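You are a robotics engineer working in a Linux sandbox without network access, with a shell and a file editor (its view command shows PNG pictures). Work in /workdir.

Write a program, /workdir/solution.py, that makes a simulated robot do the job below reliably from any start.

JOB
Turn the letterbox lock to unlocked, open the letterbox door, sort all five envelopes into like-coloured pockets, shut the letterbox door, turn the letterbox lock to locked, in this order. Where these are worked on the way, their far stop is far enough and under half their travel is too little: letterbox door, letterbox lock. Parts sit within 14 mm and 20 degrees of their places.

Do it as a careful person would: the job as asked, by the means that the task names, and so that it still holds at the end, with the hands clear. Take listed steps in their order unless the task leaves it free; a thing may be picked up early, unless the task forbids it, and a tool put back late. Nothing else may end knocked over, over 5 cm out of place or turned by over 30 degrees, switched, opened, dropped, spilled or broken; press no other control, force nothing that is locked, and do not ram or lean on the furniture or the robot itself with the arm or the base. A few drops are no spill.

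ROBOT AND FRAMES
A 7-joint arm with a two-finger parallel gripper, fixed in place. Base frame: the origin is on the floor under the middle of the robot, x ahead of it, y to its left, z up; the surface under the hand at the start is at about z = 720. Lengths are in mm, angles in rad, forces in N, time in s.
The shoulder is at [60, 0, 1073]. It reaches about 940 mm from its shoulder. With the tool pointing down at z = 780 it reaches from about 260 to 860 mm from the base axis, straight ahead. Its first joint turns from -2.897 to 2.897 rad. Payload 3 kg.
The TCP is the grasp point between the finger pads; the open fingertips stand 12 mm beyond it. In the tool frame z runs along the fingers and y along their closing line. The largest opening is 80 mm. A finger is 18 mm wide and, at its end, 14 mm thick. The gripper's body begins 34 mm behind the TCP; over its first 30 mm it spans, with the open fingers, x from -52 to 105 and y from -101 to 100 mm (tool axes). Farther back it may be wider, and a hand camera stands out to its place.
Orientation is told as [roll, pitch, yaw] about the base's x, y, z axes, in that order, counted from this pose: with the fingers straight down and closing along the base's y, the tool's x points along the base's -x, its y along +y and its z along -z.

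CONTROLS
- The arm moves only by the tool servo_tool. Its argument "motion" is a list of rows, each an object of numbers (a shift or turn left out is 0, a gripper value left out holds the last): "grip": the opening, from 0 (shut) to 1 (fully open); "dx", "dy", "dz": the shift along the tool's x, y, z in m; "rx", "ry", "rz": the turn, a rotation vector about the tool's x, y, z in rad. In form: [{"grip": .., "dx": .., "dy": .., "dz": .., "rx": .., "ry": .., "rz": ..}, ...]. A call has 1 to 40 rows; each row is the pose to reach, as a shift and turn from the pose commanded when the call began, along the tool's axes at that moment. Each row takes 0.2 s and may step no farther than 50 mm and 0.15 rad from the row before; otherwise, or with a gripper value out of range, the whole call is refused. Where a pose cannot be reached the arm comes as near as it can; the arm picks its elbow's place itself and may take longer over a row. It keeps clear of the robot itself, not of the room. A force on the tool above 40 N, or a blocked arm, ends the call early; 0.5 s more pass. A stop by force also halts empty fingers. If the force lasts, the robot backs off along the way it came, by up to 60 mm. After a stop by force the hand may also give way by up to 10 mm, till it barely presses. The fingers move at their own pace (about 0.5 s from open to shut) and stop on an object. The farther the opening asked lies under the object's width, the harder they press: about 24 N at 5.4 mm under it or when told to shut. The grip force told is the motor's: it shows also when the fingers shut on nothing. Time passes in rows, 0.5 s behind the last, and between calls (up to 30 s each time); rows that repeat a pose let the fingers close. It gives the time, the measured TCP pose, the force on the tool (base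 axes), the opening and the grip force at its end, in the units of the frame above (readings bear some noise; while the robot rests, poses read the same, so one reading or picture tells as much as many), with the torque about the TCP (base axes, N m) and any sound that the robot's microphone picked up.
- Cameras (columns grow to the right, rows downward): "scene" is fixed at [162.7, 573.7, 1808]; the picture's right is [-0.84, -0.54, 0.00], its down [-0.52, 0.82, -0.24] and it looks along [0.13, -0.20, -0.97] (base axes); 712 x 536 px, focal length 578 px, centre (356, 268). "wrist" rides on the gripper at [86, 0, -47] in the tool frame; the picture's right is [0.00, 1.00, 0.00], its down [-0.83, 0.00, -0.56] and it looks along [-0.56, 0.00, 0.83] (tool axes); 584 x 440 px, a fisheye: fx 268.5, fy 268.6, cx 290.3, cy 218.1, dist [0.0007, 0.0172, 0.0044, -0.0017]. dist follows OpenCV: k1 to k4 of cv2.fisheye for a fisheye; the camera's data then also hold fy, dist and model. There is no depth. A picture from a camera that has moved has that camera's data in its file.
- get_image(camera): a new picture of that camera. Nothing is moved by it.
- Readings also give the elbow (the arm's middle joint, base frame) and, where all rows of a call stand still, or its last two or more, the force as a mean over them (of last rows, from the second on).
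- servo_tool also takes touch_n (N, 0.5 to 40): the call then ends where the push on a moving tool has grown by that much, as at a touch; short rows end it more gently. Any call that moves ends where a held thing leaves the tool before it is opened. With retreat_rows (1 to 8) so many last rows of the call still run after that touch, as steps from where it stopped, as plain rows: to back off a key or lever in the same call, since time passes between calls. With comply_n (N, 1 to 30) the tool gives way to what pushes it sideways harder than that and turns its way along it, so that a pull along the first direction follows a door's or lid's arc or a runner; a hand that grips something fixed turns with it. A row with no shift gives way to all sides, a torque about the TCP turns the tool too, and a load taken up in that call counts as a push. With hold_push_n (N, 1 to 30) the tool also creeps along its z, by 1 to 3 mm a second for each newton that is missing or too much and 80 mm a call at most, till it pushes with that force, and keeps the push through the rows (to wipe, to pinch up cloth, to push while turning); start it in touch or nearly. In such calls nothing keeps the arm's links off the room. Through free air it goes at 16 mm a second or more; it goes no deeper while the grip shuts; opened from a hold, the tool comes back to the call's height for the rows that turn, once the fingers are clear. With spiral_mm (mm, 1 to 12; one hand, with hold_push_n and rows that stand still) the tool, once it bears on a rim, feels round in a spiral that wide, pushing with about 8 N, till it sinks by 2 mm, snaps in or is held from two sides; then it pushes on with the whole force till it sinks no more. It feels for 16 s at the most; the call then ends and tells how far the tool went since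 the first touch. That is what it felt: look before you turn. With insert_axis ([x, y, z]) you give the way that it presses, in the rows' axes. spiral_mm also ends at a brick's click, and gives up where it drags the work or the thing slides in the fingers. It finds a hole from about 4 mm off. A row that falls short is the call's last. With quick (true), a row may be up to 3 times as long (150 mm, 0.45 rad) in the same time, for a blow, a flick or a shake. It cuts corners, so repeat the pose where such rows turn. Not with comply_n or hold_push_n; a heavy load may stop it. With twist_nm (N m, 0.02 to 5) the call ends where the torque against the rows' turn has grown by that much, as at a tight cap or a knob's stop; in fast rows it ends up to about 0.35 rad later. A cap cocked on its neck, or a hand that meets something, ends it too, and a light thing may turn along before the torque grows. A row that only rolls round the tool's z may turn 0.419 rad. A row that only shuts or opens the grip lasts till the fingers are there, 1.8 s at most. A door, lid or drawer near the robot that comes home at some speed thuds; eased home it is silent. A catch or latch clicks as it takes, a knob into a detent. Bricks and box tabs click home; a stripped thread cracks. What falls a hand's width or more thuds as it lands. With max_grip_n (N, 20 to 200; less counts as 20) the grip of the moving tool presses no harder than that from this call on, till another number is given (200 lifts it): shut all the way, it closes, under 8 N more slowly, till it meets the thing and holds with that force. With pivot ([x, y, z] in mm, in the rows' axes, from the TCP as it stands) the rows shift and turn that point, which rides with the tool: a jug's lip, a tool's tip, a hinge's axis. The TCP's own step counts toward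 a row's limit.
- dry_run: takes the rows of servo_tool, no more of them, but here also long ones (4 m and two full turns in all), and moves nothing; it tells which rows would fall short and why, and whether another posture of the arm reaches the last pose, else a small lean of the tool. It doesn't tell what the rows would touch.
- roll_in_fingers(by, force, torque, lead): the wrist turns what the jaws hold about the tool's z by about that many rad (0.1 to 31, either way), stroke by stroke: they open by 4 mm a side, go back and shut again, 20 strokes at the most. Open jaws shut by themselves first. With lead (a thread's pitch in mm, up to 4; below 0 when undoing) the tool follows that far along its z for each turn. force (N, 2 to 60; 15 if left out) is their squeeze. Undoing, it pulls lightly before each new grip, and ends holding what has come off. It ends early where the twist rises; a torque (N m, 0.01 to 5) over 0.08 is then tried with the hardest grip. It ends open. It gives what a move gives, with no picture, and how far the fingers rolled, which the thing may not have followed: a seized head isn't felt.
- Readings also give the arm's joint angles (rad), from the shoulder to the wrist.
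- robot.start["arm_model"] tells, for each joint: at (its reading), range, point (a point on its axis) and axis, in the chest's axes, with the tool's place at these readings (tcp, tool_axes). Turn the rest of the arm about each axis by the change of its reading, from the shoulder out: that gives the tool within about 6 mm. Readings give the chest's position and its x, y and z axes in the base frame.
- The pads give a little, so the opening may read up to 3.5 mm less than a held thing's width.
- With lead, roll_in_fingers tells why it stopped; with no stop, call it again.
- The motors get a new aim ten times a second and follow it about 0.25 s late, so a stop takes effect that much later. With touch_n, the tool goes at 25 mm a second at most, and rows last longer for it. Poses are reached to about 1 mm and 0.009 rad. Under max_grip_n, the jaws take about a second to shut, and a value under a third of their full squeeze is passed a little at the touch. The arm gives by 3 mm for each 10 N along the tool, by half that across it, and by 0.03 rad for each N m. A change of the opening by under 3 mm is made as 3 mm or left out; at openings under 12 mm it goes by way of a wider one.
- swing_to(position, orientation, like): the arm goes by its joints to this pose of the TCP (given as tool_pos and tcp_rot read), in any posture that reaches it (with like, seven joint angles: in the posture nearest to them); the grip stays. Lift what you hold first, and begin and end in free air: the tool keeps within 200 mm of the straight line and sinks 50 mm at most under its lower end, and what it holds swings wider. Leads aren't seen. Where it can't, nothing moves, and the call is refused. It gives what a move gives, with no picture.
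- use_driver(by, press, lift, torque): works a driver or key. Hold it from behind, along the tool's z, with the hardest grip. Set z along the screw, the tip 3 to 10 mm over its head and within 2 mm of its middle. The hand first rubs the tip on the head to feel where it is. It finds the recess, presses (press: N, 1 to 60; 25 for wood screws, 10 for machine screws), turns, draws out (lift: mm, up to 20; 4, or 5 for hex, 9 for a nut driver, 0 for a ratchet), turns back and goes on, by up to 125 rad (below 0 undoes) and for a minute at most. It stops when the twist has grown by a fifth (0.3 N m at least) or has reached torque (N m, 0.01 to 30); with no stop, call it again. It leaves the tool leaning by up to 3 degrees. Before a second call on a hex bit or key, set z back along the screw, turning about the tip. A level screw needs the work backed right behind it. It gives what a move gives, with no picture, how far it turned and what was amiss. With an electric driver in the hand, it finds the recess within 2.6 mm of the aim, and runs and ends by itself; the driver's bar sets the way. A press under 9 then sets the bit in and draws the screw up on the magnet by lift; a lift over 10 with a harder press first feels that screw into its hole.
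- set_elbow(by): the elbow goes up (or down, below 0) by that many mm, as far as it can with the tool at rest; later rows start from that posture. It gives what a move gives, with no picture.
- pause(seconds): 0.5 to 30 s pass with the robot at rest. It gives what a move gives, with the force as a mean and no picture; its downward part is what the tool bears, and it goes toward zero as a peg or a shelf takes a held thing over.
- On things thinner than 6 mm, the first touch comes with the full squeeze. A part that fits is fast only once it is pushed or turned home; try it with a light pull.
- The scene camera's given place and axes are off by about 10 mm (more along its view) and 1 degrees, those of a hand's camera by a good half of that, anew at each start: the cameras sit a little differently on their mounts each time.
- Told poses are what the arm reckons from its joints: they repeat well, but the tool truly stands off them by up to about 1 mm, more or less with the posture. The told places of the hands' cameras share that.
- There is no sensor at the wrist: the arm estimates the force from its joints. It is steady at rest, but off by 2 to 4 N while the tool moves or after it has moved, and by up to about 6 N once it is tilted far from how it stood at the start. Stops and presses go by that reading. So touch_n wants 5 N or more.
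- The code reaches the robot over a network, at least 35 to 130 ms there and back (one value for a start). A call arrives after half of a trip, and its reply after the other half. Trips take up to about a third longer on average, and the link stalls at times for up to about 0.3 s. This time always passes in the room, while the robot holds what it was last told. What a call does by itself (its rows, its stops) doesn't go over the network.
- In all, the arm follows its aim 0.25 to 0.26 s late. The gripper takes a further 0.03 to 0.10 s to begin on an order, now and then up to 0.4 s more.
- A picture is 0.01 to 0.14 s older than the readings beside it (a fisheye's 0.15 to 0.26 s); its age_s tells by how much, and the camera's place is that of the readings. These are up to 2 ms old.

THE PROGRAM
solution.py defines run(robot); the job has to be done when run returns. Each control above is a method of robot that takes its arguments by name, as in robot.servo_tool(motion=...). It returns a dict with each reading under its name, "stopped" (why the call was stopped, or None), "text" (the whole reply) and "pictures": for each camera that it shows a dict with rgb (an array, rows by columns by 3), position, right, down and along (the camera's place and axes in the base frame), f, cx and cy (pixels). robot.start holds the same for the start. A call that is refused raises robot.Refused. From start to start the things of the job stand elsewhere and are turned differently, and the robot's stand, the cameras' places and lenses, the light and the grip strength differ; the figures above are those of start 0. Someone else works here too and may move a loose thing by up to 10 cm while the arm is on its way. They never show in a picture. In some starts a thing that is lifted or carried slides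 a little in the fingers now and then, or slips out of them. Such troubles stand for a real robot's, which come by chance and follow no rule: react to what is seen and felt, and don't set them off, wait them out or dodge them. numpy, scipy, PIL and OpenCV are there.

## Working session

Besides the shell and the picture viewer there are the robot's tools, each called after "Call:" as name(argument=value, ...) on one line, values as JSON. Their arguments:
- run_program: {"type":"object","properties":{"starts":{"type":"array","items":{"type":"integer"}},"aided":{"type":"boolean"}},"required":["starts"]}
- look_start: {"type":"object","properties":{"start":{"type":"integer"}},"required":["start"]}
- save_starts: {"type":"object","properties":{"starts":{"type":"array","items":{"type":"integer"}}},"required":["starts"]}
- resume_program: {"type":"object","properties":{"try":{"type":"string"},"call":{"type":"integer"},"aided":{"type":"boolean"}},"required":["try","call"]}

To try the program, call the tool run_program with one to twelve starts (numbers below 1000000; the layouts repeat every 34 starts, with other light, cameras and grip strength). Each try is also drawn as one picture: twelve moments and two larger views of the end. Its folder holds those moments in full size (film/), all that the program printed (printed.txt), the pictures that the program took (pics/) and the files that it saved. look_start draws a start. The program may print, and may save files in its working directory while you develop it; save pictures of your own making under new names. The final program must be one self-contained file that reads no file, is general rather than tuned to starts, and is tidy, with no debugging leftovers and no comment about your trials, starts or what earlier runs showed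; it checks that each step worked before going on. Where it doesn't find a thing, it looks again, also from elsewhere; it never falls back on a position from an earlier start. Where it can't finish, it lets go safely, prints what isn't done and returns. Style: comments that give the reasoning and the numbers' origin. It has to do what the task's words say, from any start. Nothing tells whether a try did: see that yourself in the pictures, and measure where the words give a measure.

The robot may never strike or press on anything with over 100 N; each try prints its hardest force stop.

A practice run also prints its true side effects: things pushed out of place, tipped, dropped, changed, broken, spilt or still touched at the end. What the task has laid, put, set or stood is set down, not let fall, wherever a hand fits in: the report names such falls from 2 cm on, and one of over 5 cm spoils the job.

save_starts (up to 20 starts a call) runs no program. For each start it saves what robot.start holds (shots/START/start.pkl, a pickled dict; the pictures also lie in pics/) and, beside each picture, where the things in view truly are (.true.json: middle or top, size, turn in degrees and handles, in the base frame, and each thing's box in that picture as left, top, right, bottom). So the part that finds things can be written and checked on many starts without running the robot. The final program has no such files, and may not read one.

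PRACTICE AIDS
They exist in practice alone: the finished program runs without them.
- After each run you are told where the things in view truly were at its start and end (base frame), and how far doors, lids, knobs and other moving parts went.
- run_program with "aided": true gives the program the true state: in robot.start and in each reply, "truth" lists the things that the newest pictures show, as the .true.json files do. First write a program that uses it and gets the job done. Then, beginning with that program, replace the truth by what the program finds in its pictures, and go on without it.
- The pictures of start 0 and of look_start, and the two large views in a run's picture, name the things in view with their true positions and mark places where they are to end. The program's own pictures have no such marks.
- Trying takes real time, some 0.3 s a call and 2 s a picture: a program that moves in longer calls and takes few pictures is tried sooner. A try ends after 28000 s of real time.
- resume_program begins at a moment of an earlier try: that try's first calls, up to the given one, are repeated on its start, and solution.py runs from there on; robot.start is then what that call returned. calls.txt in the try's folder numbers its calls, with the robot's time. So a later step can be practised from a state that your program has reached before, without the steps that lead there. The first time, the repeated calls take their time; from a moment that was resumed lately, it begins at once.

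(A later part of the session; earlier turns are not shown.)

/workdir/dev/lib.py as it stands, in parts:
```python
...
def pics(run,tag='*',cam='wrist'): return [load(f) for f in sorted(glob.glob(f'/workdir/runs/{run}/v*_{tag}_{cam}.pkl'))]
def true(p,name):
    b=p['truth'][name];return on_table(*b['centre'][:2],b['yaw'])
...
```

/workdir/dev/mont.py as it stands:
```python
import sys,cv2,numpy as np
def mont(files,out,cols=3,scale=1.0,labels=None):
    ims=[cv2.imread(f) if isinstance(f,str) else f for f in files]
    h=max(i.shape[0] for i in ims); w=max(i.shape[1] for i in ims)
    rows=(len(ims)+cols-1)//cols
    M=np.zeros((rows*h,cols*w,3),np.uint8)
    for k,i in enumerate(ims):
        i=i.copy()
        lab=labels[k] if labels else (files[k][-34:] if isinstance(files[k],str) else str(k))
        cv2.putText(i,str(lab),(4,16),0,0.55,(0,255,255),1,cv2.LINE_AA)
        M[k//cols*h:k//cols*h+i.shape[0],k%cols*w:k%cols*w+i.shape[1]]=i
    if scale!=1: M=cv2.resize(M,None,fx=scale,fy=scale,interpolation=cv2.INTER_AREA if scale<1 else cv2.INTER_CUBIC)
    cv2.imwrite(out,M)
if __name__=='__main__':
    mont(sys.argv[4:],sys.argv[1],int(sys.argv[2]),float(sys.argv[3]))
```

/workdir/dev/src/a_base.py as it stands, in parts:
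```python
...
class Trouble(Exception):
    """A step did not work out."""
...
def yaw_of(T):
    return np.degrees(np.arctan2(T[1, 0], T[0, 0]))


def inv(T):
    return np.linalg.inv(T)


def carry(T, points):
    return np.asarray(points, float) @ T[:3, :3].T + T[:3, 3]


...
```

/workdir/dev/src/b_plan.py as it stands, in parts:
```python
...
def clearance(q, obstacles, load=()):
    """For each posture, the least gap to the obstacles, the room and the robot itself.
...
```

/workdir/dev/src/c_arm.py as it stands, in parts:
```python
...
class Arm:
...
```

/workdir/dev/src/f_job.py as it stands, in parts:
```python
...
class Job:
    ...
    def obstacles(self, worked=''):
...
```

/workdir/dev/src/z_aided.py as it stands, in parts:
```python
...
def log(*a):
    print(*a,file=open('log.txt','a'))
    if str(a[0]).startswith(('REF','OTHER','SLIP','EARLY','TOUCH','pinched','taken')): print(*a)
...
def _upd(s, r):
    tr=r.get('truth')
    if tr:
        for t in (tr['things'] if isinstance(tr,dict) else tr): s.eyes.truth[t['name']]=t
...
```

View /workdir/dev/m1.png

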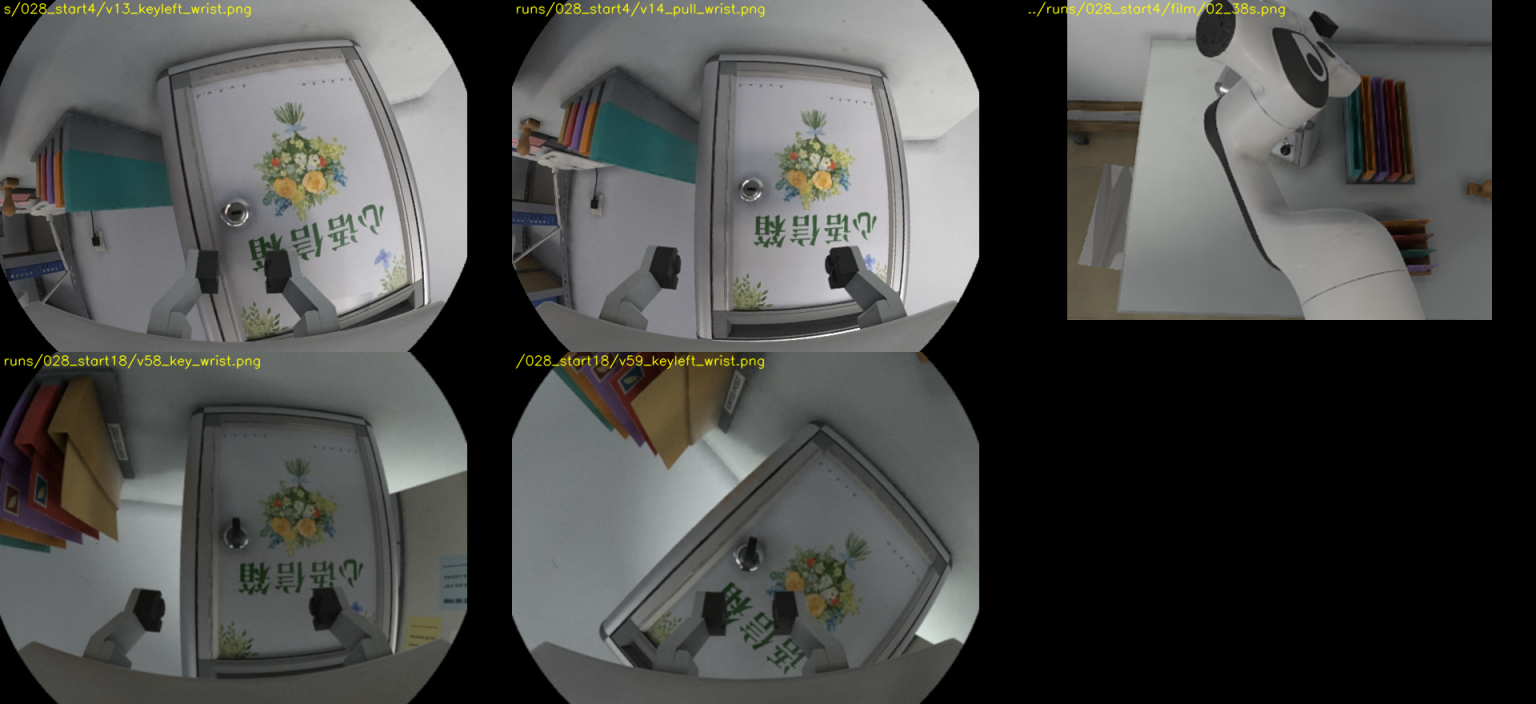

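```bash
cd /workdir/dev; cat > v6.py <<'E'
exec(open('lib.py').read())
for r in sys.argv[1:]:
  for p in pics(r,'key*')+pics(r,'pull*')+pics(r,'standtop'):
    B=true(p,'letterbox');k=p['truth']['black key'];print(r,p['file'][-24:-10],carry(inv(B),k['centre']),k['yaw']-yaw_of(B),k['tilt'],p['q'],carry(inv(B),p['T'][:3,3]))
E
python v6.py 028_start4 028_start18 | cut -c1-200; sed -n '60,84p' ../runs/028_start4/calls.txt | tr '\n' ';'; python mont.py m1.png 3 1 ../runs/028_start4/v12*wrist.png ../runs/028_start4/film/0[34]*  ../runs/028_start18/v6*wrist.png
```

```text
028_start4 start4/v12_key [ 60.5 -62.9 142. ] 95.0 5 [ 1.9  1.4 -0.7  1.  -0.7  1.7  0.6] [  14.4 -119.2  143. ]
028_start4 t4/v13_keyleft [  -3.  -432.3    3. ] -88.0 0 [ 2.2  0.8 -1.   2.1 -0.4 -0.1  1.7] [ 59.6 -99.3 174. ]
028_start4 tart4/v14_pull [  -3.  -432.3    3. ] -88.0 0 [ 2.   0.6 -0.8  2.1 -1.   0.3  1.8] [  58.5 -118.8  193.1]
028_start4 rt4/v15_pulled [  -3.  -432.3    3. ] -88.0 0 [ 2.   0.7 -0.6  1.8 -0.6  0.9  2. ] [  11.3 -166.   175.1]
028_start4 4/v11_standtop [ 59.4 -53.1 143. ] 90.00000000000001 2 [ 0.7 -0.2  0.1  2.5  0.   0.8 -1.6] [ 366.3 -151.6  259.9]
028_start18 tart18/v13_key [ 58.4 -53.6 143. ] 90.0 2 [ 0.6  0.7  0.7  2.3 -2.3  1.8  1.1] [   1.  -111.8  143.3]
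028_start18 18/v14_keyleft [ 59.7 -54.2 143. ] 89.0 89 [-0.3  1.   1.1  2.2 -1.2  0.3  0.4] [ 68.2 -97.6 179.3]
028_start18 tart18/v58_key [ 59.4 -53.3 143. ] 89.0 89 [-0.1  0.7  0.9  2.1 -2.4  0.   1.6] [  59.2 -118.3  192.5]
028_start18 18/v59_keyleft [ 58.4 -54.3 142. ] 90.0 59 [ 0.1  0.5  0.9  2.3 -2.5  0.8  1.5] [  34.8 -101.1  165.2]
028_start18 tart18/v60_key [ 58.4 -54.3 142. ] 90.0 59 [ 0.8  0.3  0.3  2.3 -2.5  0.6  1.7] [  24.9 -118.7  177.8]
028_start18 18/v61_keyleft [ 59.4 -64.4 141. ] 93.0 6 [ 1.1  0.7  0.1  2.3 -2.5  1.6  1.2] [  26.5 -101.   136.3]
028_start18 art18/v15_pull [ 59.7 -54.2 143. ] 89.0 89 [-0.4  0.9  1.3  2.2 -1.6  0.4  0.7] [  58.9 -112.5  201. ]
028_start18 t18/v16_pulled [  35.1 -124.2  143. ] 60.0 89 [-0.4  0.8  1.4  2.4 -1.9  0.7  1.6] [  12.6 -163.4  180. ]
028_start18 8/v12_standtop [ 58.4 -53.6 143. ] 90.0 2 [ 0.7 -0.1 -0.   2.5  0.   0.8 -1.5] [ 141.9 -293.3  260.3]
60 73.6 s swing_to;61 75.0 s swing_to;62 76.4 s swing_to;63 77.8 s swing_to;64 79.0 s pause;65 79.0 s get_image;66 80.6 s swing_to;67 82.1 s swing_to;68 83.7 s swing_to;69 84.9 s pause;70 85.0 s get_image;71 86.3 s servo_tool;72 88.3 s swing_to;73 89.8 s swing_to;74 91.4 s swing_to;75 93.0 s swing_to;76 94.3 s swing_to;77 95.4 s swing_to;78 96.7 s pause;79 96.7 s get_image;80 98.3 s servo_tool;81 100.6 s servo_tool;82 102.2 s servo_tool;83 110.7 s servo_tool;84 113.5 s servo_tool;
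```

View /workdir/dev/m1.png

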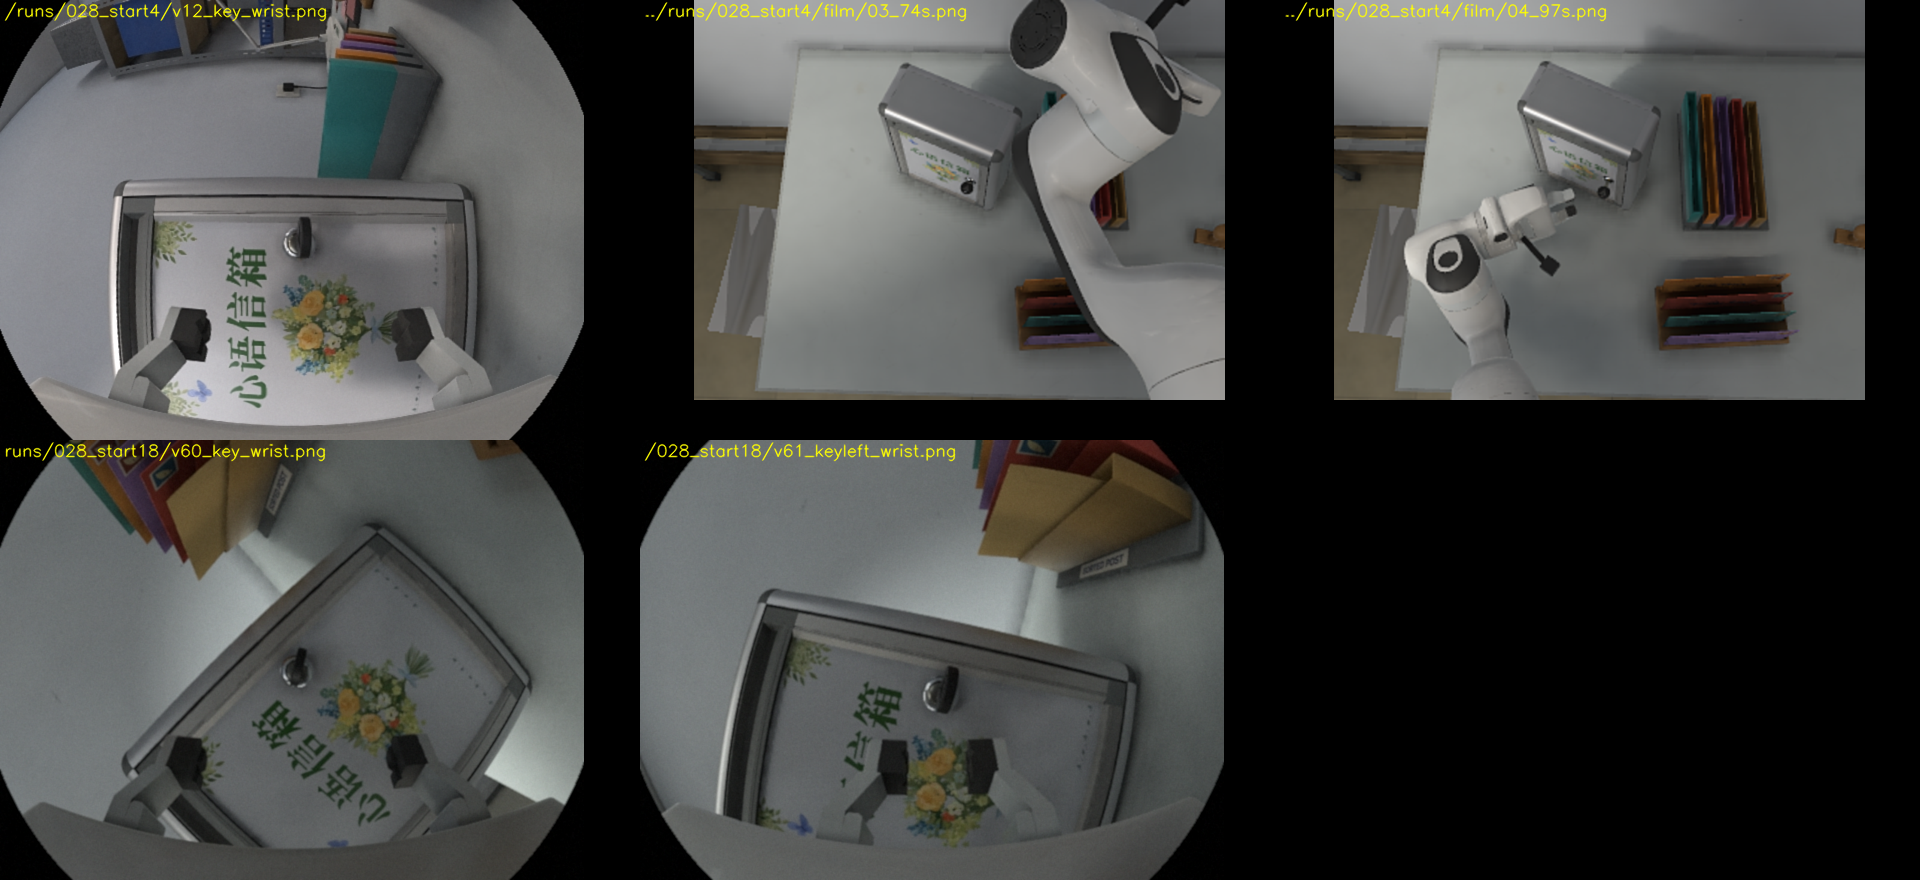

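```bash
cd /workdir/dev
cat > x3.py <<'E'
_sw=Arm.swing
def sw(s,q):
    a=s.joints;r=_sw(s,q);_upd(J,s.reply);b=J.eyes.truth.get('letterbox',{})
    if J.box is not None: log('hop',s.reply['time_s'],a.round(2),q.round(2),(s.joints-q).round(2),round(float(clearance(np.linspace(a,s.joints,20),J.obstacles()).min())),b.get('centre'),b.get('tilt'),s.reply.get('text','')[:0])
    return r
Arm.swing=sw
def stop(s,path): raise Trouble('enough')
Job.work_key=stop
def run(robot):
    global J
    J=Job(robot)
    try: J.run()
    except Trouble: pass
E
cd src; cat a_base.py b_plan.py c_arm.py d_things.py f_job.py z_aided.py ../x3.py > /workdir/solution.py
```

```text
(no output)
```

Call:
run_program(starts=[4], aided=true)

```text
start 4: the program ran to its end; ended at 96 s after 76 calls; force stops 1, the hardest at 52 N; side effects: letterbox tipped; picture: runs/029_start4/film.png
truly, at the start (base frame, mm): letterbox lock middle [355.0, 641.0, 863.0], turned to 0.0 degrees (shut 0.0, open 90.0); letterbox door middle [324.0, 700.0, 858.0], turned to 0.0 degrees (shut 0.0, open 112.0); sorting rack middle [560.0, 536.0, 776.0], turned 46.0 degrees; red envelope middle [351.0, 354.0, 781.0], turned -41.0 degrees; purple envelope middle [310.0, 306.0, 781.0], turned -41.0 degrees; orange envelope middle [372.0, 379.0, 781.0], turned -41.0 degrees; teal envelope middle [330.0, 330.0, 781.0], turned -41.0 degrees; letter stand middle [339.0, 340.0, 738.0], turned -41.0 degrees; black key middle [338.0, 642.0, 863.0], turned 22.0 degrees; rubber stamp middle [636.0, 262.0, 759.0], turned -57.0 degrees; letterbox middle [365.0, 717.0, 866.0], turned -68.0 degrees
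truly, at the end (base frame, mm): sorting rack middle [560.0, 536.0, 776.0], turned 46.0 degrees; red envelope middle [351.0, 354.0, 781.0], turned -41.0 degrees; purple envelope middle [310.0, 306.0, 781.0], turned -41.0 degrees; orange envelope middle [372.0, 379.0, 781.0], turned -41.0 degrees; teal envelope middle [330.0, 330.0, 781.0], turned -41.0 degrees; letterbox middle [350.0, 691.0, 791.0], turned -35.0 degrees
truly, parts that move: letterbox lock turns from 0 (shut) to 90 (open) degrees: 0 at the start, 0 to 0 on the way, 0 at the end; letterbox door turns from 0 (shut) to 112 (open) degrees: 0 at the start, 0 to 0.2 on the way, 0.2 at the end
REFUSED it found no way there; nothing moved [ 1.484  0.691 -0.531  1.124 -0.592  1.599 -0.215] [ 1.758  1.001 -0.785  0.642 -0.76   1.866  0.241] [ 328.  653. 1253.]
```

```bash
cd /workdir/runs; tail -10 029_start4/log.txt | cut -c1-230
```

```text
hop 82.6 [ 0.61  0.84  0.34  1.08 -0.26  1.27 -3.02] [ 0.66  0.49  0.24  1.57 -0.17  1.11 -2.55] [-0.02 -0.    0.02  0.01 -0.01 -0.01  0.01] 38 [365.0, 717.0, 866.0] 0 
hop 84.1 [ 0.64  0.49  0.27  1.57 -0.18  1.1  -2.54] [ 0.71  0.15  0.15  2.06 -0.08  0.95 -2.09] [-0.08  0.    0.08 -0.   -0.02  0.    0.02] 42 [365.0, 717.0, 866.0] 0 
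hop 85.7 [ 0.63  0.16  0.23  2.05 -0.1   0.95 -2.07] [ 0.76 -0.19  0.05  2.54  0.01  0.79 -1.62] [-0.03  0.    0.03  0.    0.01  0.   -0.01] 98 [365.0, 717.0, 866.0] 0 
top standtop 0
standtop t 86.9 op 80.1 0.0 box [365.0, 717.0, 866.0] -68.0 0 door 0.0 lock 0.0 env [  7.5   7.8 112. ] y-90 t70 [724.0, 940.0] 
hop 90.4 [ 0.74 -0.19  0.08  2.54  0.02  0.79 -1.63] [ 0.99  0.11 -0.14  2.06 -0.17  1.06 -1.16] [-0.05  0.    0.05  0.   -0.01 -0.    0.01] 115 [365.0, 717.0, 866.0] 0 
hop 91.9 [ 0.95  0.11 -0.09  2.06 -0.18  1.06 -1.15] [ 1.25  0.41 -0.35  1.59 -0.37  1.33 -0.69] [-0.04 -0.01  0.05 -0.   -0.02  0.    0.01] 108 [365.0, 717.0, 866.0] 0 
hop 94.2 [ 1.2   0.4  -0.3   1.59 -0.39  1.33 -0.68] [ 1.5   0.7  -0.57  1.12 -0.56  1.6  -0.23] [-0.02 -0.01  0.04  0.01 -0.03  0.    0.01] 86 [365.0, 717.0, 866.0] 0 
REFUSED it found no way there; nothing moved [ 1.484  0.691 -0.531  1.124 -0.592  1.599 -0.215] [ 1.758  1.001 -0.785  0.642 -0.76   1.866  0.241] [ 328.  653. 1253.]
hop 94.2 [ 1.48  0.69 -0.53  1.12 -0.59  1.6  -0.22] [ 1.76  1.   -0.78  0.64 -0.76  1.87  0.24] [-0.27 -0.31  0.25  0.48  0.17 -0.27 -0.46] 87 [365.0, 717.0, 866.0] 0 
```

```bash
cd /workdir/dev; cat build.sh; wc -l src/*.py; cat src/a_base.py src/b_plan.py
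```

```text
#!/bin/bash
cd /workdir/dev/src; cat "$@" > /workdir/solution.py
   99 src/a_base.py
  199 src/b_plan.py
   96 src/c_arm.py
   40 src/d_things.py
   72 src/e1_view.py
  398 src/f_job.py
   48 src/z_aided.py
  952 total
"""Unlock and open the letterbox, sort five envelopes by colour, shut and lock it again.

Lengths are in mm. Angles are in degrees, but for the arm's joints (rad). A pose is a 4 x 4
matrix. Each thing has a frame of its own on the table top, in which its measures are given.
"""
import cv2
import numpy as np
from scipy.ndimage import map_coordinates
from scipy.optimize import least_squares, minimize
from scipy.spatial.transform import Rotation

TABLE = 720.0


class Trouble(Exception):
    """A step did not work out."""


class Slipped(Trouble):
    """The fingers have lost what they held."""


# ------------------------------------------------------------------ poses

def shift(x=0.0, y=0.0, z=0.0):
    T = np.eye(4)
    T[:3, 3] = x, y, z
    return T


def turn(axis, angle, through=(0, 0, 0)):
    """A turn about the line along 'x', 'y' or 'z' that goes through the given point."""
    T = np.eye(4)
    T[:3, :3] = Rotation.from_euler(axis, angle, degrees=True).as_matrix()
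    T[:3, 3] = through - T[:3, :3] @ through
    return T


def twist(v):
    """The pose for a shift v[:3] and a rotation vector v[3:6] in degrees."""
    T = shift(*v[:3])
    T[:3, :3] = Rotation.from_rotvec(v[3:6], degrees=True).as_matrix()
    return T


def on_table(x, y, yaw):
    return shift(x, y, TABLE) @ turn('z', yaw)


def yaw_of(T):
    return np.degrees(np.arctan2(T[1, 0], T[0, 0]))


def inv(T):
    return np.linalg.inv(T)


def carry(T, points):
    return np.asarray(points, float) @ T[:3, :3].T + T[:3, 3]


def apart(A, B):
    """Distance and angle between two poses."""
    angle = Rotation.from_matrix(A[:3, :3].T @ B[:3, :3]).magnitude()
    return np.linalg.norm(A[:3, 3] - B[:3, 3]), np.degrees(angle)


def between(A, B, t):
    spin = Rotation.from_matrix(A[:3, :3].T @ B[:3, :3]).as_rotvec(degrees=True)
    T = A @ twist([0, 0, 0, *(spin * t)])
    T[:3, 3] += (B[:3, 3] - A[:3, 3]) * t
    return T


def subdivide(poses, step, angle):
    """The poses after the first, with as many between them as keep each step this small."""
    out = []
    for A, B in zip(poses, poses[1:]):
        d, a = apart(A, B)
        n = max(1, int(np.ceil(max(d / step, a / angle))))
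        out += [between(A, B, (i + 1) / n) for i in range(n)]
    return out


def hand(position, yaw, pitch, roll):
    """A tool pose. With all angles 0 the fingers point along +y with the camera below them;
    yaw turns them to the left, pitch lowers them, and roll turns about them."""
    level = turn('x', -90) @ turn('z', 90)
    return shift(*position) @ turn('z', yaw) @ turn('x', -pitch) @ level @ turn('z', roll)


def drawn_back(T, by):
    return T @ shift(z=-by)


def raised(T, by):
    return shift(z=by) @ T


# ------------------------------------------------------------------ arm model and planning

# Link lengths and twists (a, d, sign of alpha) that reproduce robot.start['arm_model'], with the
# signs and zeros of its joint readings.
LINKS = ((0, 333, 0), (0, 0, -1), (0, 316, 1), (82.5, 0, 1), (-82.5, 384, -1), (0, 0, 1), (88, 0, 1))
JOINT_SIGN = np.array([1, 1, 1, -1, 1, -1, 1.0])
JOINT_ZERO = np.array([0, 0, 0, 0, 0, np.pi, np.pi / 4])
LOWER = np.array([-2.862, -1.727, -2.862, 0.105, -2.862, -0.575, -3.647])
UPPER = np.array([2.862, 1.727, 2.862, 3.036, 2.862, 3.124, 2.076])
ARM_FOOT = shift(60, 0, 740)
FLANGE_TO_TCP = shift(z=207) @ turn('z', 135)
FLANGE, HAND, FINGERS, NONE = 7, 8, 9, 10    # parts of the robot, numbered on from the links

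# Balls that cover the robot's outline as the scene camera shows it: link, x, y, z, radius.
BALLS = np.array(
    [(0, 0, 0, 60, 95), (0, -70, 0, 50, 80), (1, 0, -80, 0, 60), (1, 0, -30, 0, 60),
     (1, 0, 0, -120, 60), (1, 0, 0, -170, 60), (2, 0, 0, 30, 60), (2, 0, 0, 80, 60),
     (2, 0, -120, 0, 60), (2, 0, -170, 0, 60), (3, 0, 0, -60, 55), (3, 0, 0, -100, 60),
     (3, 80, 60, 0, 55), (3, 80, 20, 0, 55), (4, 0, 0, 20, 55), (4, 0, 0, 60, 55),
     (4, -80, 95, 0, 60), (4, -80, 60, 0, 55), (5, 0, 55, 0, 55), (5, 0, 80, 0, 50),
     (5, 0, 0, -220, 60), (5, 0, 45, -175, 50), (5, 0, 75, -135, 38), (5, 0, 88, -95, 36),
     (5, 0, 92, -55, 38), (6, 0, 0, 0, 52), (6, 45, 10, 0, 50), (6, 88, 35, 0, 50),
     (6, 88, -15, 0, 48), (7, 0, 0, 70, 46), (7, 25, 45, 82, 25), (7, 45, 25, 82, 25),
     (7, 42, 62, 85, 22), (7, 62, 42, 85, 22)]
    + [(HAND, 0, y, -53, 21) for y in np.linspace(-84, 84, 9)]           # gripper body, front
    + [(HAND, 0, y, -88, 30) for y in np.linspace(-74, 74, 7)]           # gripper body, rear
    + [(HAND, x, y, z, 13) for x, z in ((93, -54), (103, -68), (86, -68)) for y in (-5, 5)]
    + [(HAND, 58, 0, -86, 14), (HAND, -36, 0, -60, 22)]                  # camera arm, side box
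    + [(FINGERS, 0, y, z, r) for y in (-22, 22) for z, r in ((0, 14), (-22, 18))])

POLE = (-170, 180)    # where the scene camera's pole stands on the robot's own pedestal
ROOM = 1010           # the wall and the desk's lamp are a metre or more from the base
CEILING = 1600        # the scene camera hangs above this


def link_frames(q):
    """For each posture (row of q) the frames of the foot, the seven links and the tool."""
    angle = np.atleast_2d(q) * JOINT_SIGN + JOINT_ZERO
    c, s = np.cos(angle), np.sin(angle)
    F = np.empty((len(angle), 9, 4, 4))
    F[:, 0] = ARM_FOOT
    A = np.zeros((len(angle), 4, 4))
    A[:, 3, 3] = 1
    for i, (a, d, sin_a) in enumerate(LINKS):
        cos_a = 1 - abs(sin_a)
        A[:, 0, 0], A[:, 0, 1], A[:, 0, 3] = c[:, i], -s[:, i], a
        A[:, 1, 0], A[:, 1, 1], A[:, 1, 2:] = s[:, i] * cos_a, c[:, i] * cos_a, (-sin_a, -sin_a * d)
        A[:, 2, 0], A[:, 2, 1], A[:, 2, 2:] = s[:, i] * sin_a, c[:, i] * sin_a, (cos_a, cos_a * d)
        F[:, i + 1] = F[:, i] @ A
    F[:, HAND] = F[:, 7] @ FLANGE_TO_TCP
    return F


def jacobian(F):
    """With 300 mm weighed like one radian."""
    axes = F[:, 1:8, :3, 2] * JOINT_SIGN[:, None]
    levers = F[:, HAND:, :3, 3] - F[:, 1:8, :3, 3]
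    return np.concatenate([np.cross(axes, levers) / 300, axes], 2).transpose(0, 2, 1)


def solve_joints(T, q, rounds, margin):
    """Moves each posture to the pose T by the least joint motion, as the robot's own servo does.
    Gives the postures that got there and their indices."""
    for i in range(rounds + 1):
        F = link_frames(q)
        spin = Rotation.from_matrix(T[:3, :3] @ F[:, HAND, :3, :3].transpose(0, 2, 1)).as_rotvec()
        error = np.c_[(T[:3, 3] - F[:, HAND, :3, 3]) / 300, spin]
        size = np.linalg.norm(error, axis=1)
        if i == rounds or size.max() < 1e-3:
            break
        J = jacobian(F)
        Jt = J.transpose(0, 2, 1)
        damping = (1e-4 + 0.03 * size[:, None, None] ** 2) * np.eye(6)
        dq = (Jt @ np.linalg.solve(J @ Jt + damping, error[..., None]))[..., 0]
        dq *= 0.5 / np.maximum(np.abs(dq).max(1, keepdims=True), 0.5)
        q = np.clip(q + dq, LOWER + margin, UPPER - margin)
    good = np.flatnonzero(size < 4e-3)
    return q[good], good


def block(frame, low, high, near=NONE):
    """An obstacle. The robot's parts from number near on may come close to it, to work there."""
    low, high = np.array(low, float), np.array(high, float)
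    return frame @ shift(*(low + high) / 2), (high - low) / 2, near


def distance_to(obstacle, points):
    frame, half, _ = obstacle
    d = np.abs((points - frame[:3, 3]) @ frame[:3, :3]) - half
    return np.linalg.norm(np.maximum(d, 0), axis=-1) + np.minimum(d.max(-1), 0)


def clearance(q, obstacles, load=()):
    """For each posture, the least gap to the obstacles, the room and the robot itself.
    The load is points in the tool's frame that outline what the hand holds."""
    balls = np.vstack([BALLS] + [(FINGERS, *point, 4) for point in load])
    link, radius = balls[:, 0].astype(int), balls[:, 4]
    F = link_frames(q)[:, np.minimum(link, HAND)]
    P = np.einsum('nsij,sj->nsi', F[..., :3, :3], balls[:, 1:4]) + F[..., :3, 3]
    moving = link >= 3
    gaps = [(np.minimum.reduce([ROOM - np.hypot(P[..., 0], P[..., 1]), CEILING - P[..., 2],
                                np.linalg.norm(P[..., :2] - POLE, axis=2) - 35]) - radius)[:, moving]]
    for obstacle in obstacles:
        part = moving & (link < obstacle[2])
        gaps.append(distance_to(obstacle, P[:, part]) - radius[part])
    forearm = (link == 4) | (link == 5) & (balls[:, 3] < 0)
    for a, b, spare in ((link <= 2, link >= 5, -15), (forearm, link >= HAND, 10)):
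        d = np.linalg.norm(P[:, a, None] - P[:, None, b], axis=3) - radius[a, None] - radius[b]
        gaps.append(d.min(2) + spare)
    return np.min([g.min(1) for g in gaps], 0)


def best_posture(path, obstacles, now, load=()):
    """The posture at the path's first pose from which the servo runs the whole path best: clear
    of everything, off the joint limits and off singular postures. Gives its merit (below 0: not
    to be used) and the posture."""
    rng = np.random.default_rng(0)
    heading = np.arctan2(path[0][1, 3], path[0][0, 3] - ARM_FOOT[0, 3])
    upright = np.array([heading, 0.3, 0, 1.9, 0, 0.9, -0.8])
    seeds = np.vstack([now, upright + rng.normal(0, 1, (40, 7)) * [.2, .2, .2, .2, .2, .2, 1.5],
                       upright + rng.normal(0, 1, (240, 7)) * [.8, .4, 1.1, .4, 1.8, .6, 1.7]])
    q, _ = solve_joints(path[0], np.clip(seeds, LOWER, UPPER), 35, 0.15)
    q = q[np.unique((q / 0.1).round(), axis=0, return_index=True)[1]]
    runs = q[:, None]
    for T in subdivide(path, 30, 6):
        if not len(runs):
            break
        q, good = solve_joints(T, runs[:, -1], 8, 0.04)
        smooth = np.abs(q - runs[good, -1]).max(1) < 0.4
        runs = np.concatenate([runs[good], q[:, None]], 1)[smooth]
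    if not len(runs):
        return -np.inf, None
    each = runs.reshape(-1, 7)
    gap = clearance(each, obstacles, load).reshape(len(runs), -1).min(1)
    margin = np.minimum(runs - LOWER, UPPER - runs).min((1, 2))
    agility = np.linalg.svd(jacobian(link_frames(each)), compute_uv=False)[:, -1]
    agility = agility.reshape(len(runs), -1).min(1)
    merit = (2 * np.sqrt(np.clip(gap / 40, 0, 1)) + 1.5 * np.sqrt(np.minimum(margin / 0.4, 1))
             + np.minimum(agility / 0.2, 1) + np.where(gap < 2, gap - 10, 0)
             - 0.06 * np.linalg.norm(runs[:, 0] - now, axis=1)
             - 0.06 * np.linalg.norm(runs[:, 0] - upright, axis=1))
    return merit.max(), runs[merit.argmax(), 0]


def find_route(a, b, obstacles, load, rng, room=35.0, direct=True):
    """Postures to go through, on straight lines in joint space, to get from a to b."""
    at_ends = clearance(np.array([a, b]), obstacles, load)

    def advance(u, v):
        """How far from u toward v the way is free. Near an end of the route that has less room
        than is wanted, it is enough to be gaining on that."""
        q = np.linspace(u, v, int(np.abs(v - u).max() / 0.04) + 2)
        wanted = np.minimum.reduce([np.full(len(q), room)] + [
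            gap - 3 + room * np.abs(q - end).max(1) for end, gap in zip((a, b), at_ends)])
        tight = np.flatnonzero(clearance(q, obstacles, load) < wanted)
        return q[max(tight[0] - 2, 0)] if len(tight) else v

    def grow(tree, toward):
        """Extends the tree toward a posture. Only roomy postures are kept to grow on from."""
        way = min(tree, key=lambda way: np.linalg.norm(way[-1] - toward) * rng.uniform(1, 1.5))
        way = way + [advance(way[-1], toward)]
        if clearance(way[-1], obstacles, load)[0] > room + 10:
            tree.append(way)
        return way

    def escape(end):
        """Small steps from an end of the route that each gain as much room as they can."""
        tree = [[end]]
        for _ in range(10):
            here = tree[-1][-1]
            steps = np.clip(here + rng.normal(0, 0.1, (150, 7)), LOWER + 0.03, UPPER - 0.03)
            step = steps[clearance(steps, obstacles, load).argmax()]
            if advance(here, step) is step:
                tree.append(tree[-1] + [step])
        return tree

    if direct and advance(a, b) is b:
        return [b]
    # One tree grows from each end toward random postures, ever farther afield, till they meet.
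    trees = escape(a), escape(b)
    for i in range(200):
        aims = a + (b - a) * rng.uniform() + rng.normal(0, min(0.2 + i / 50, 1.2), (10, 7))
        aims = np.clip(aims, LOWER + 0.15, UPPER - 0.15)
        aims[:, 3] = np.maximum(aims[:, 3], 1.2)    # swing_to shuns a nearly straight elbow
        one = grow(trees[i % 2], aims[clearance(aims, obstacles, load).argmax()])
        other = grow(trees[1 - i % 2], one[-1])
        if other[-1] is one[-1]:
            way = (one + other[-2::-1])[::1 - i % 2 * 2]
            route = [a]
            while len(way) > 1:    # leave out the corners that are not needed
                last = len(way) - 1 if direct or len(route) > 1 else len(way) - 2
                far = next((k for k in range(last, 1, -1) if advance(way[0], way[k]) is way[k]), 1)
                way = way[far:]
                route.append(way[0])
            return route[1:]
    if room > 15:
        return find_route(a, b, obstacles, load, rng, room - 12, direct)
    raise Trouble('no free way for the arm')
```

```bash
cd /workdir/dev; cat src/c_arm.py src/d_things.py src/e1_view.py
```

```text
# ------------------------------------------------------------------ driving the arm

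TOOL_AT_REST = np.diag([-1.0, 1, -1])    # the tool's axes when tcp_rot reads zero


class Arm:
    def __init__(self, robot):
        self.robot = robot
        self.reply = robot.start
        self.aim = self.pose    # the pose last commanded: servo rows count from there
        self.rng = np.random.default_rng(0)
        self.load = ()          # outline of what the fingers hold, in the tool's frame

    @property
    def pose(self):
        T = shift(*self.reply['tool_pos'])
        T[:3, :3] = Rotation.from_euler('xyz', self.reply['tcp_rot']).as_matrix() @ TOOL_AT_REST
        return T

    @property
    def joints(self):
        return np.array(self.reply['joint angles'])

    @property
    def opening(self):
        return self.reply['opening']

    def move(self, poses, step=25, **options):
        """Runs straight from pose to pose at step mm a row. Gives True if a touch that was asked
        for with touch_n ended the move; any other stop or shortfall is trouble."""
        todo = subdivide([self.aim] + list(poses), step, min(7.5, 0.5 * step + 0.5))
        while todo:
            batch, todo = todo[:40], todo[40:]
            rows = []
            for T in batch:
                D = inv(self.aim) @ T
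                values = [*D[:3, 3] / 1000, *Rotation.from_matrix(D[:3, :3]).as_rotvec()]
                rows.append(dict(zip(('dx', 'dy', 'dz', 'rx', 'ry', 'rz'), map(float, values))))
            self.reply = self.robot.servo_tool(motion=rows, **options)
            distance, angle = apart(batch[-1], self.pose)
            if self.reply['stopped'] or distance > 6 or angle > 3:
                if self.halted() and 'touch_n' in options:
                    return True
                raise Trouble('the arm stopped short: %s' % (self.reply['stopped'] or 'out of reach'))
            self.aim = batch[-1]
        return False

    def halted(self):
        """Takes stock after a call that did not get there. Gives the robot's reason, if any."""
        self.aim = self.pose
        if 'left the tool' in (self.reply['stopped'] or ''):
            raise Slipped('the fingers lost their hold')
        return self.reply['stopped']

    def grip(self, opening):
        self.reply = self.robot.servo_tool(motion=[{'grip': opening / 80}] * 4)

    def travel(self, goal, obstacles):
        """Goes to a posture. swing_to picks its own way, so it is given short hops."""
        for attempt in range(6):
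            last = self.joints
            hops = []
            for via in find_route(last, goal, obstacles, self.load, self.rng, direct=attempt < 2):
                hops += list(np.linspace(last, via, int(np.abs(via - last).max() / 0.6) + 2)[1:])
                last = via
            if all(self.swing(q) for q in hops):
                return
        raise Trouble('the arm does not take the posture asked for')

    def swing(self, q):
        T = link_frames(q)[0, HAND]
        angles = Rotation.from_matrix(T[:3, :3] @ TOOL_AT_REST).as_euler('xyz')
        try:
            self.reply = self.robot.swing_to(position=T[:3, 3].tolist(), orientation=angles.tolist(),
                                             like=q.tolist())
        except self.robot.Refused as e:
            log('REFUSED', str(e)[:300], self.joints, q.round(3), T[:3, 3].round())
            return False
        if self.reply['stopped']:
            raise Trouble('the arm stopped short: %s' % self.halted())
        self.aim = T if apart(T, self.pose)[0] < 4 else self.pose
        if np.abs(q - self.joints).max() > 0.5: log('OTHER', self.joints, q.round(3))
        return np.abs(q - self.joints).max() < 0.3

    def choose(self, paths, obstacles, enough):
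        """Of paths that would all do, given in the order of liking, the best one's merit and
        index and the posture to start it in (None if the arm can run none of them)."""
        best = (0, None, None)
        for i, path in enumerate(paths):
            merit, q = best_posture(path, obstacles, self.joints, self.load)
            if merit - 0.03 * i > best[0]:
                best = (merit - 0.03 * i, i, q)
            if merit > enough:
                break
        return best

# ------------------------------------------------------------------ the things, as measured

# Letterbox: x to the right, y inward, z up from the middle of its foot.
HINGE = (-86.0, -44.7, 0.0)
DOOR_STOP = 112.0
KEY = (59.0, -62.5, 143.0)     # middle of the key's bow, a disc of 23 x 6 that lies level when locked
KEY_PLAY = 13.0                # the lock follows the key this much later

# Rack: x along the pockets, y from the lowest pocket to the highest.
POCKET_Y = -54.0 + 32 * np.arange(5)
POCKET_RIM = 72.0 + 10 * np.arange(5)
POCKET_LENGTH, POCKET_DEPTH = 244.0, 60.0

# Stand: x along the envelopes, y the way they lean.
SLOT_Y = -48.0 + 32 * np.arange(4)
STAND_TOP = 36.0
CARD = (220.0, 110.0)          # the envelopes in the stand
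CARD_TOP, CARD_LEAN = 116.0, 5.0
LETTER = (120.0, 230.0)        # the envelope in the letterbox


def door_frame(angle):
    """Takes a point of the shut door to where it is with the door this far open."""
    return turn('z', -angle, HINGE)


def letter_frame(corner, slew, lean):
    """The letter by its top right corner: x along its top edge, y up its length, z out of its
    front. Slew brings its right edge forward, lean its top."""
    return shift(*corner) @ turn('z', -slew) @ turn('x', 90 + lean)


def outline(x0, x1, y0, y1, step=25):
    corners = np.array([(x0, y0, 0), (x1, y0, 0), (x1, y1, 0), (x0, y1, 0)], float)
    return np.vstack([np.linspace(a, b, int(np.linalg.norm(b - a) / step) + 1, endpoint=False)
                      for a, b in zip(corners, np.roll(corners, -1, 0))])


PANEL_Y = -47.5

# ------------------------------------------------------------------ pictures

class View:
    """A picture and the camera that took it. Mount corrects the camera's told pose."""

    def __init__(self, picture, mount=np.eye(4)):
        self.rgb = np.asarray(picture['rgb'], np.float32)
        self.told = shift(*picture['position'])
        self.told[:3, :3] = np.c_[picture['right'], picture['down'], picture['along']]
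        self.pose = self.told @ mount
        self.focal = np.array([picture['f'], picture.get('fy', picture['f'])])
        self.centre = np.array([picture['cx'], picture['cy']])
        self.dist = picture.get('dist')

    def project(self, points):
        p = (points - self.pose[:3, 3]) @ self.pose[:3, :3]
        if self.dist is None:
            return p[..., :2] / p[..., 2:] * self.focal + self.centre
        r = np.linalg.norm(p[..., :2], axis=-1, keepdims=True) + 1e-9
        angle = np.arctan2(r, p[..., 2:])
        bent = angle * np.polyval([*self.dist[::-1], 1], angle ** 2)
        return p[..., :2] / r * bent * self.focal + self.centre

    def flatten(self, frame, xs, ys):
        """The picture as it lies on the x-y plane of a frame: a row for each y, a column for each x."""
        x, y = np.meshgrid(xs, ys)
        pixels = self.project(carry(frame, np.stack([x, y, 0 * x], -1))).astype(np.float32)
        return cv2.remap(self.rgb, pixels, None, cv2.INTER_CUBIC)


def upright(y):
    """The plane at this y of a thing's frame, with its x along x and its y along z."""
    return shift(y=y) @ turn('x', 90)


def meet_plane(plane, eye, directions):
    """Where rays from a camera's pose, given in its own axes, meet a frame's x-y plane."""
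    local = inv(plane) @ eye
    d = directions @ local[:3, :3].T
    return local[:2, 3] - d[:, :2] * local[2, 3] / d[:, 2:]


def calibrate(views, box):
    """How the wrist camera really sits on the hand: the mount and the plane of the door for
    which the details of the door's painted panel fall on the same spots in all views."""
    xs, zs = np.arange(-75, 75, 0.4), np.arange(35, 247, 0.4)
    panel = box @ upright(PANEL_Y)
    sift, found = cv2.SIFT_create(contrastThreshold=0.02), []
    for view in views:
        grey = cv2.normalize(view.flatten(panel, xs, zs).mean(2), None, 0, 255, cv2.NORM_MINMAX, cv2.CV_8U)
        keys, looks = sift.detectAndCompute(grey, None)
        spots = np.array([(*k.pt, 0) for k in keys]) * 0.4 + (xs[0], zs[0], 0)
        found.append((spots, looks, carry(inv(view.pose) @ panel, spots)))
    pairs = []
    for i, j in zip(*np.triu_indices(len(views), 1)):
        (spots_i, looks_i, rays_i), (spots_j, looks_j, rays_j) = found[i], found[j]
        a, b = np.array([(m.queryIdx, m.trainIdx) for m, next_best in cv2.BFMatcher().knnMatch(looks_i, looks_j, 2)
                         if m.distance < 0.7 * next_best.distance], int).reshape(-1, 2).T
        keep = ((np.linalg.norm(spots_i[a] - spots_j[b], axis=1) < 30)
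                & (np.linalg.norm(spots_i[a, :2] - KEY[::2], axis=1) > 25))
        pairs.append((views[i].told, rays_i[a[keep]], views[j].told, rays_j[b[keep]]))

    def misfit(v):
        mount, plane = twist(v), box @ shift(y=v[6]) @ turn('z', v[7]) @ upright(PANEL_Y)
        return np.concatenate([(meet_plane(plane, A @ mount, a) - meet_plane(plane, B @ mount, b)).ravel()
                               for A, a, B, b in pairs] + [v[:6] * 0.03])

    v = np.zeros(8)
    for scale in (3, 0.3):
        fit = least_squares(misfit, v, loss='cauchy', f_scale=scale)
        v = fit.x
    return twist(v), box @ shift(y=v[6]) @ turn('z', v[7]), fit
```

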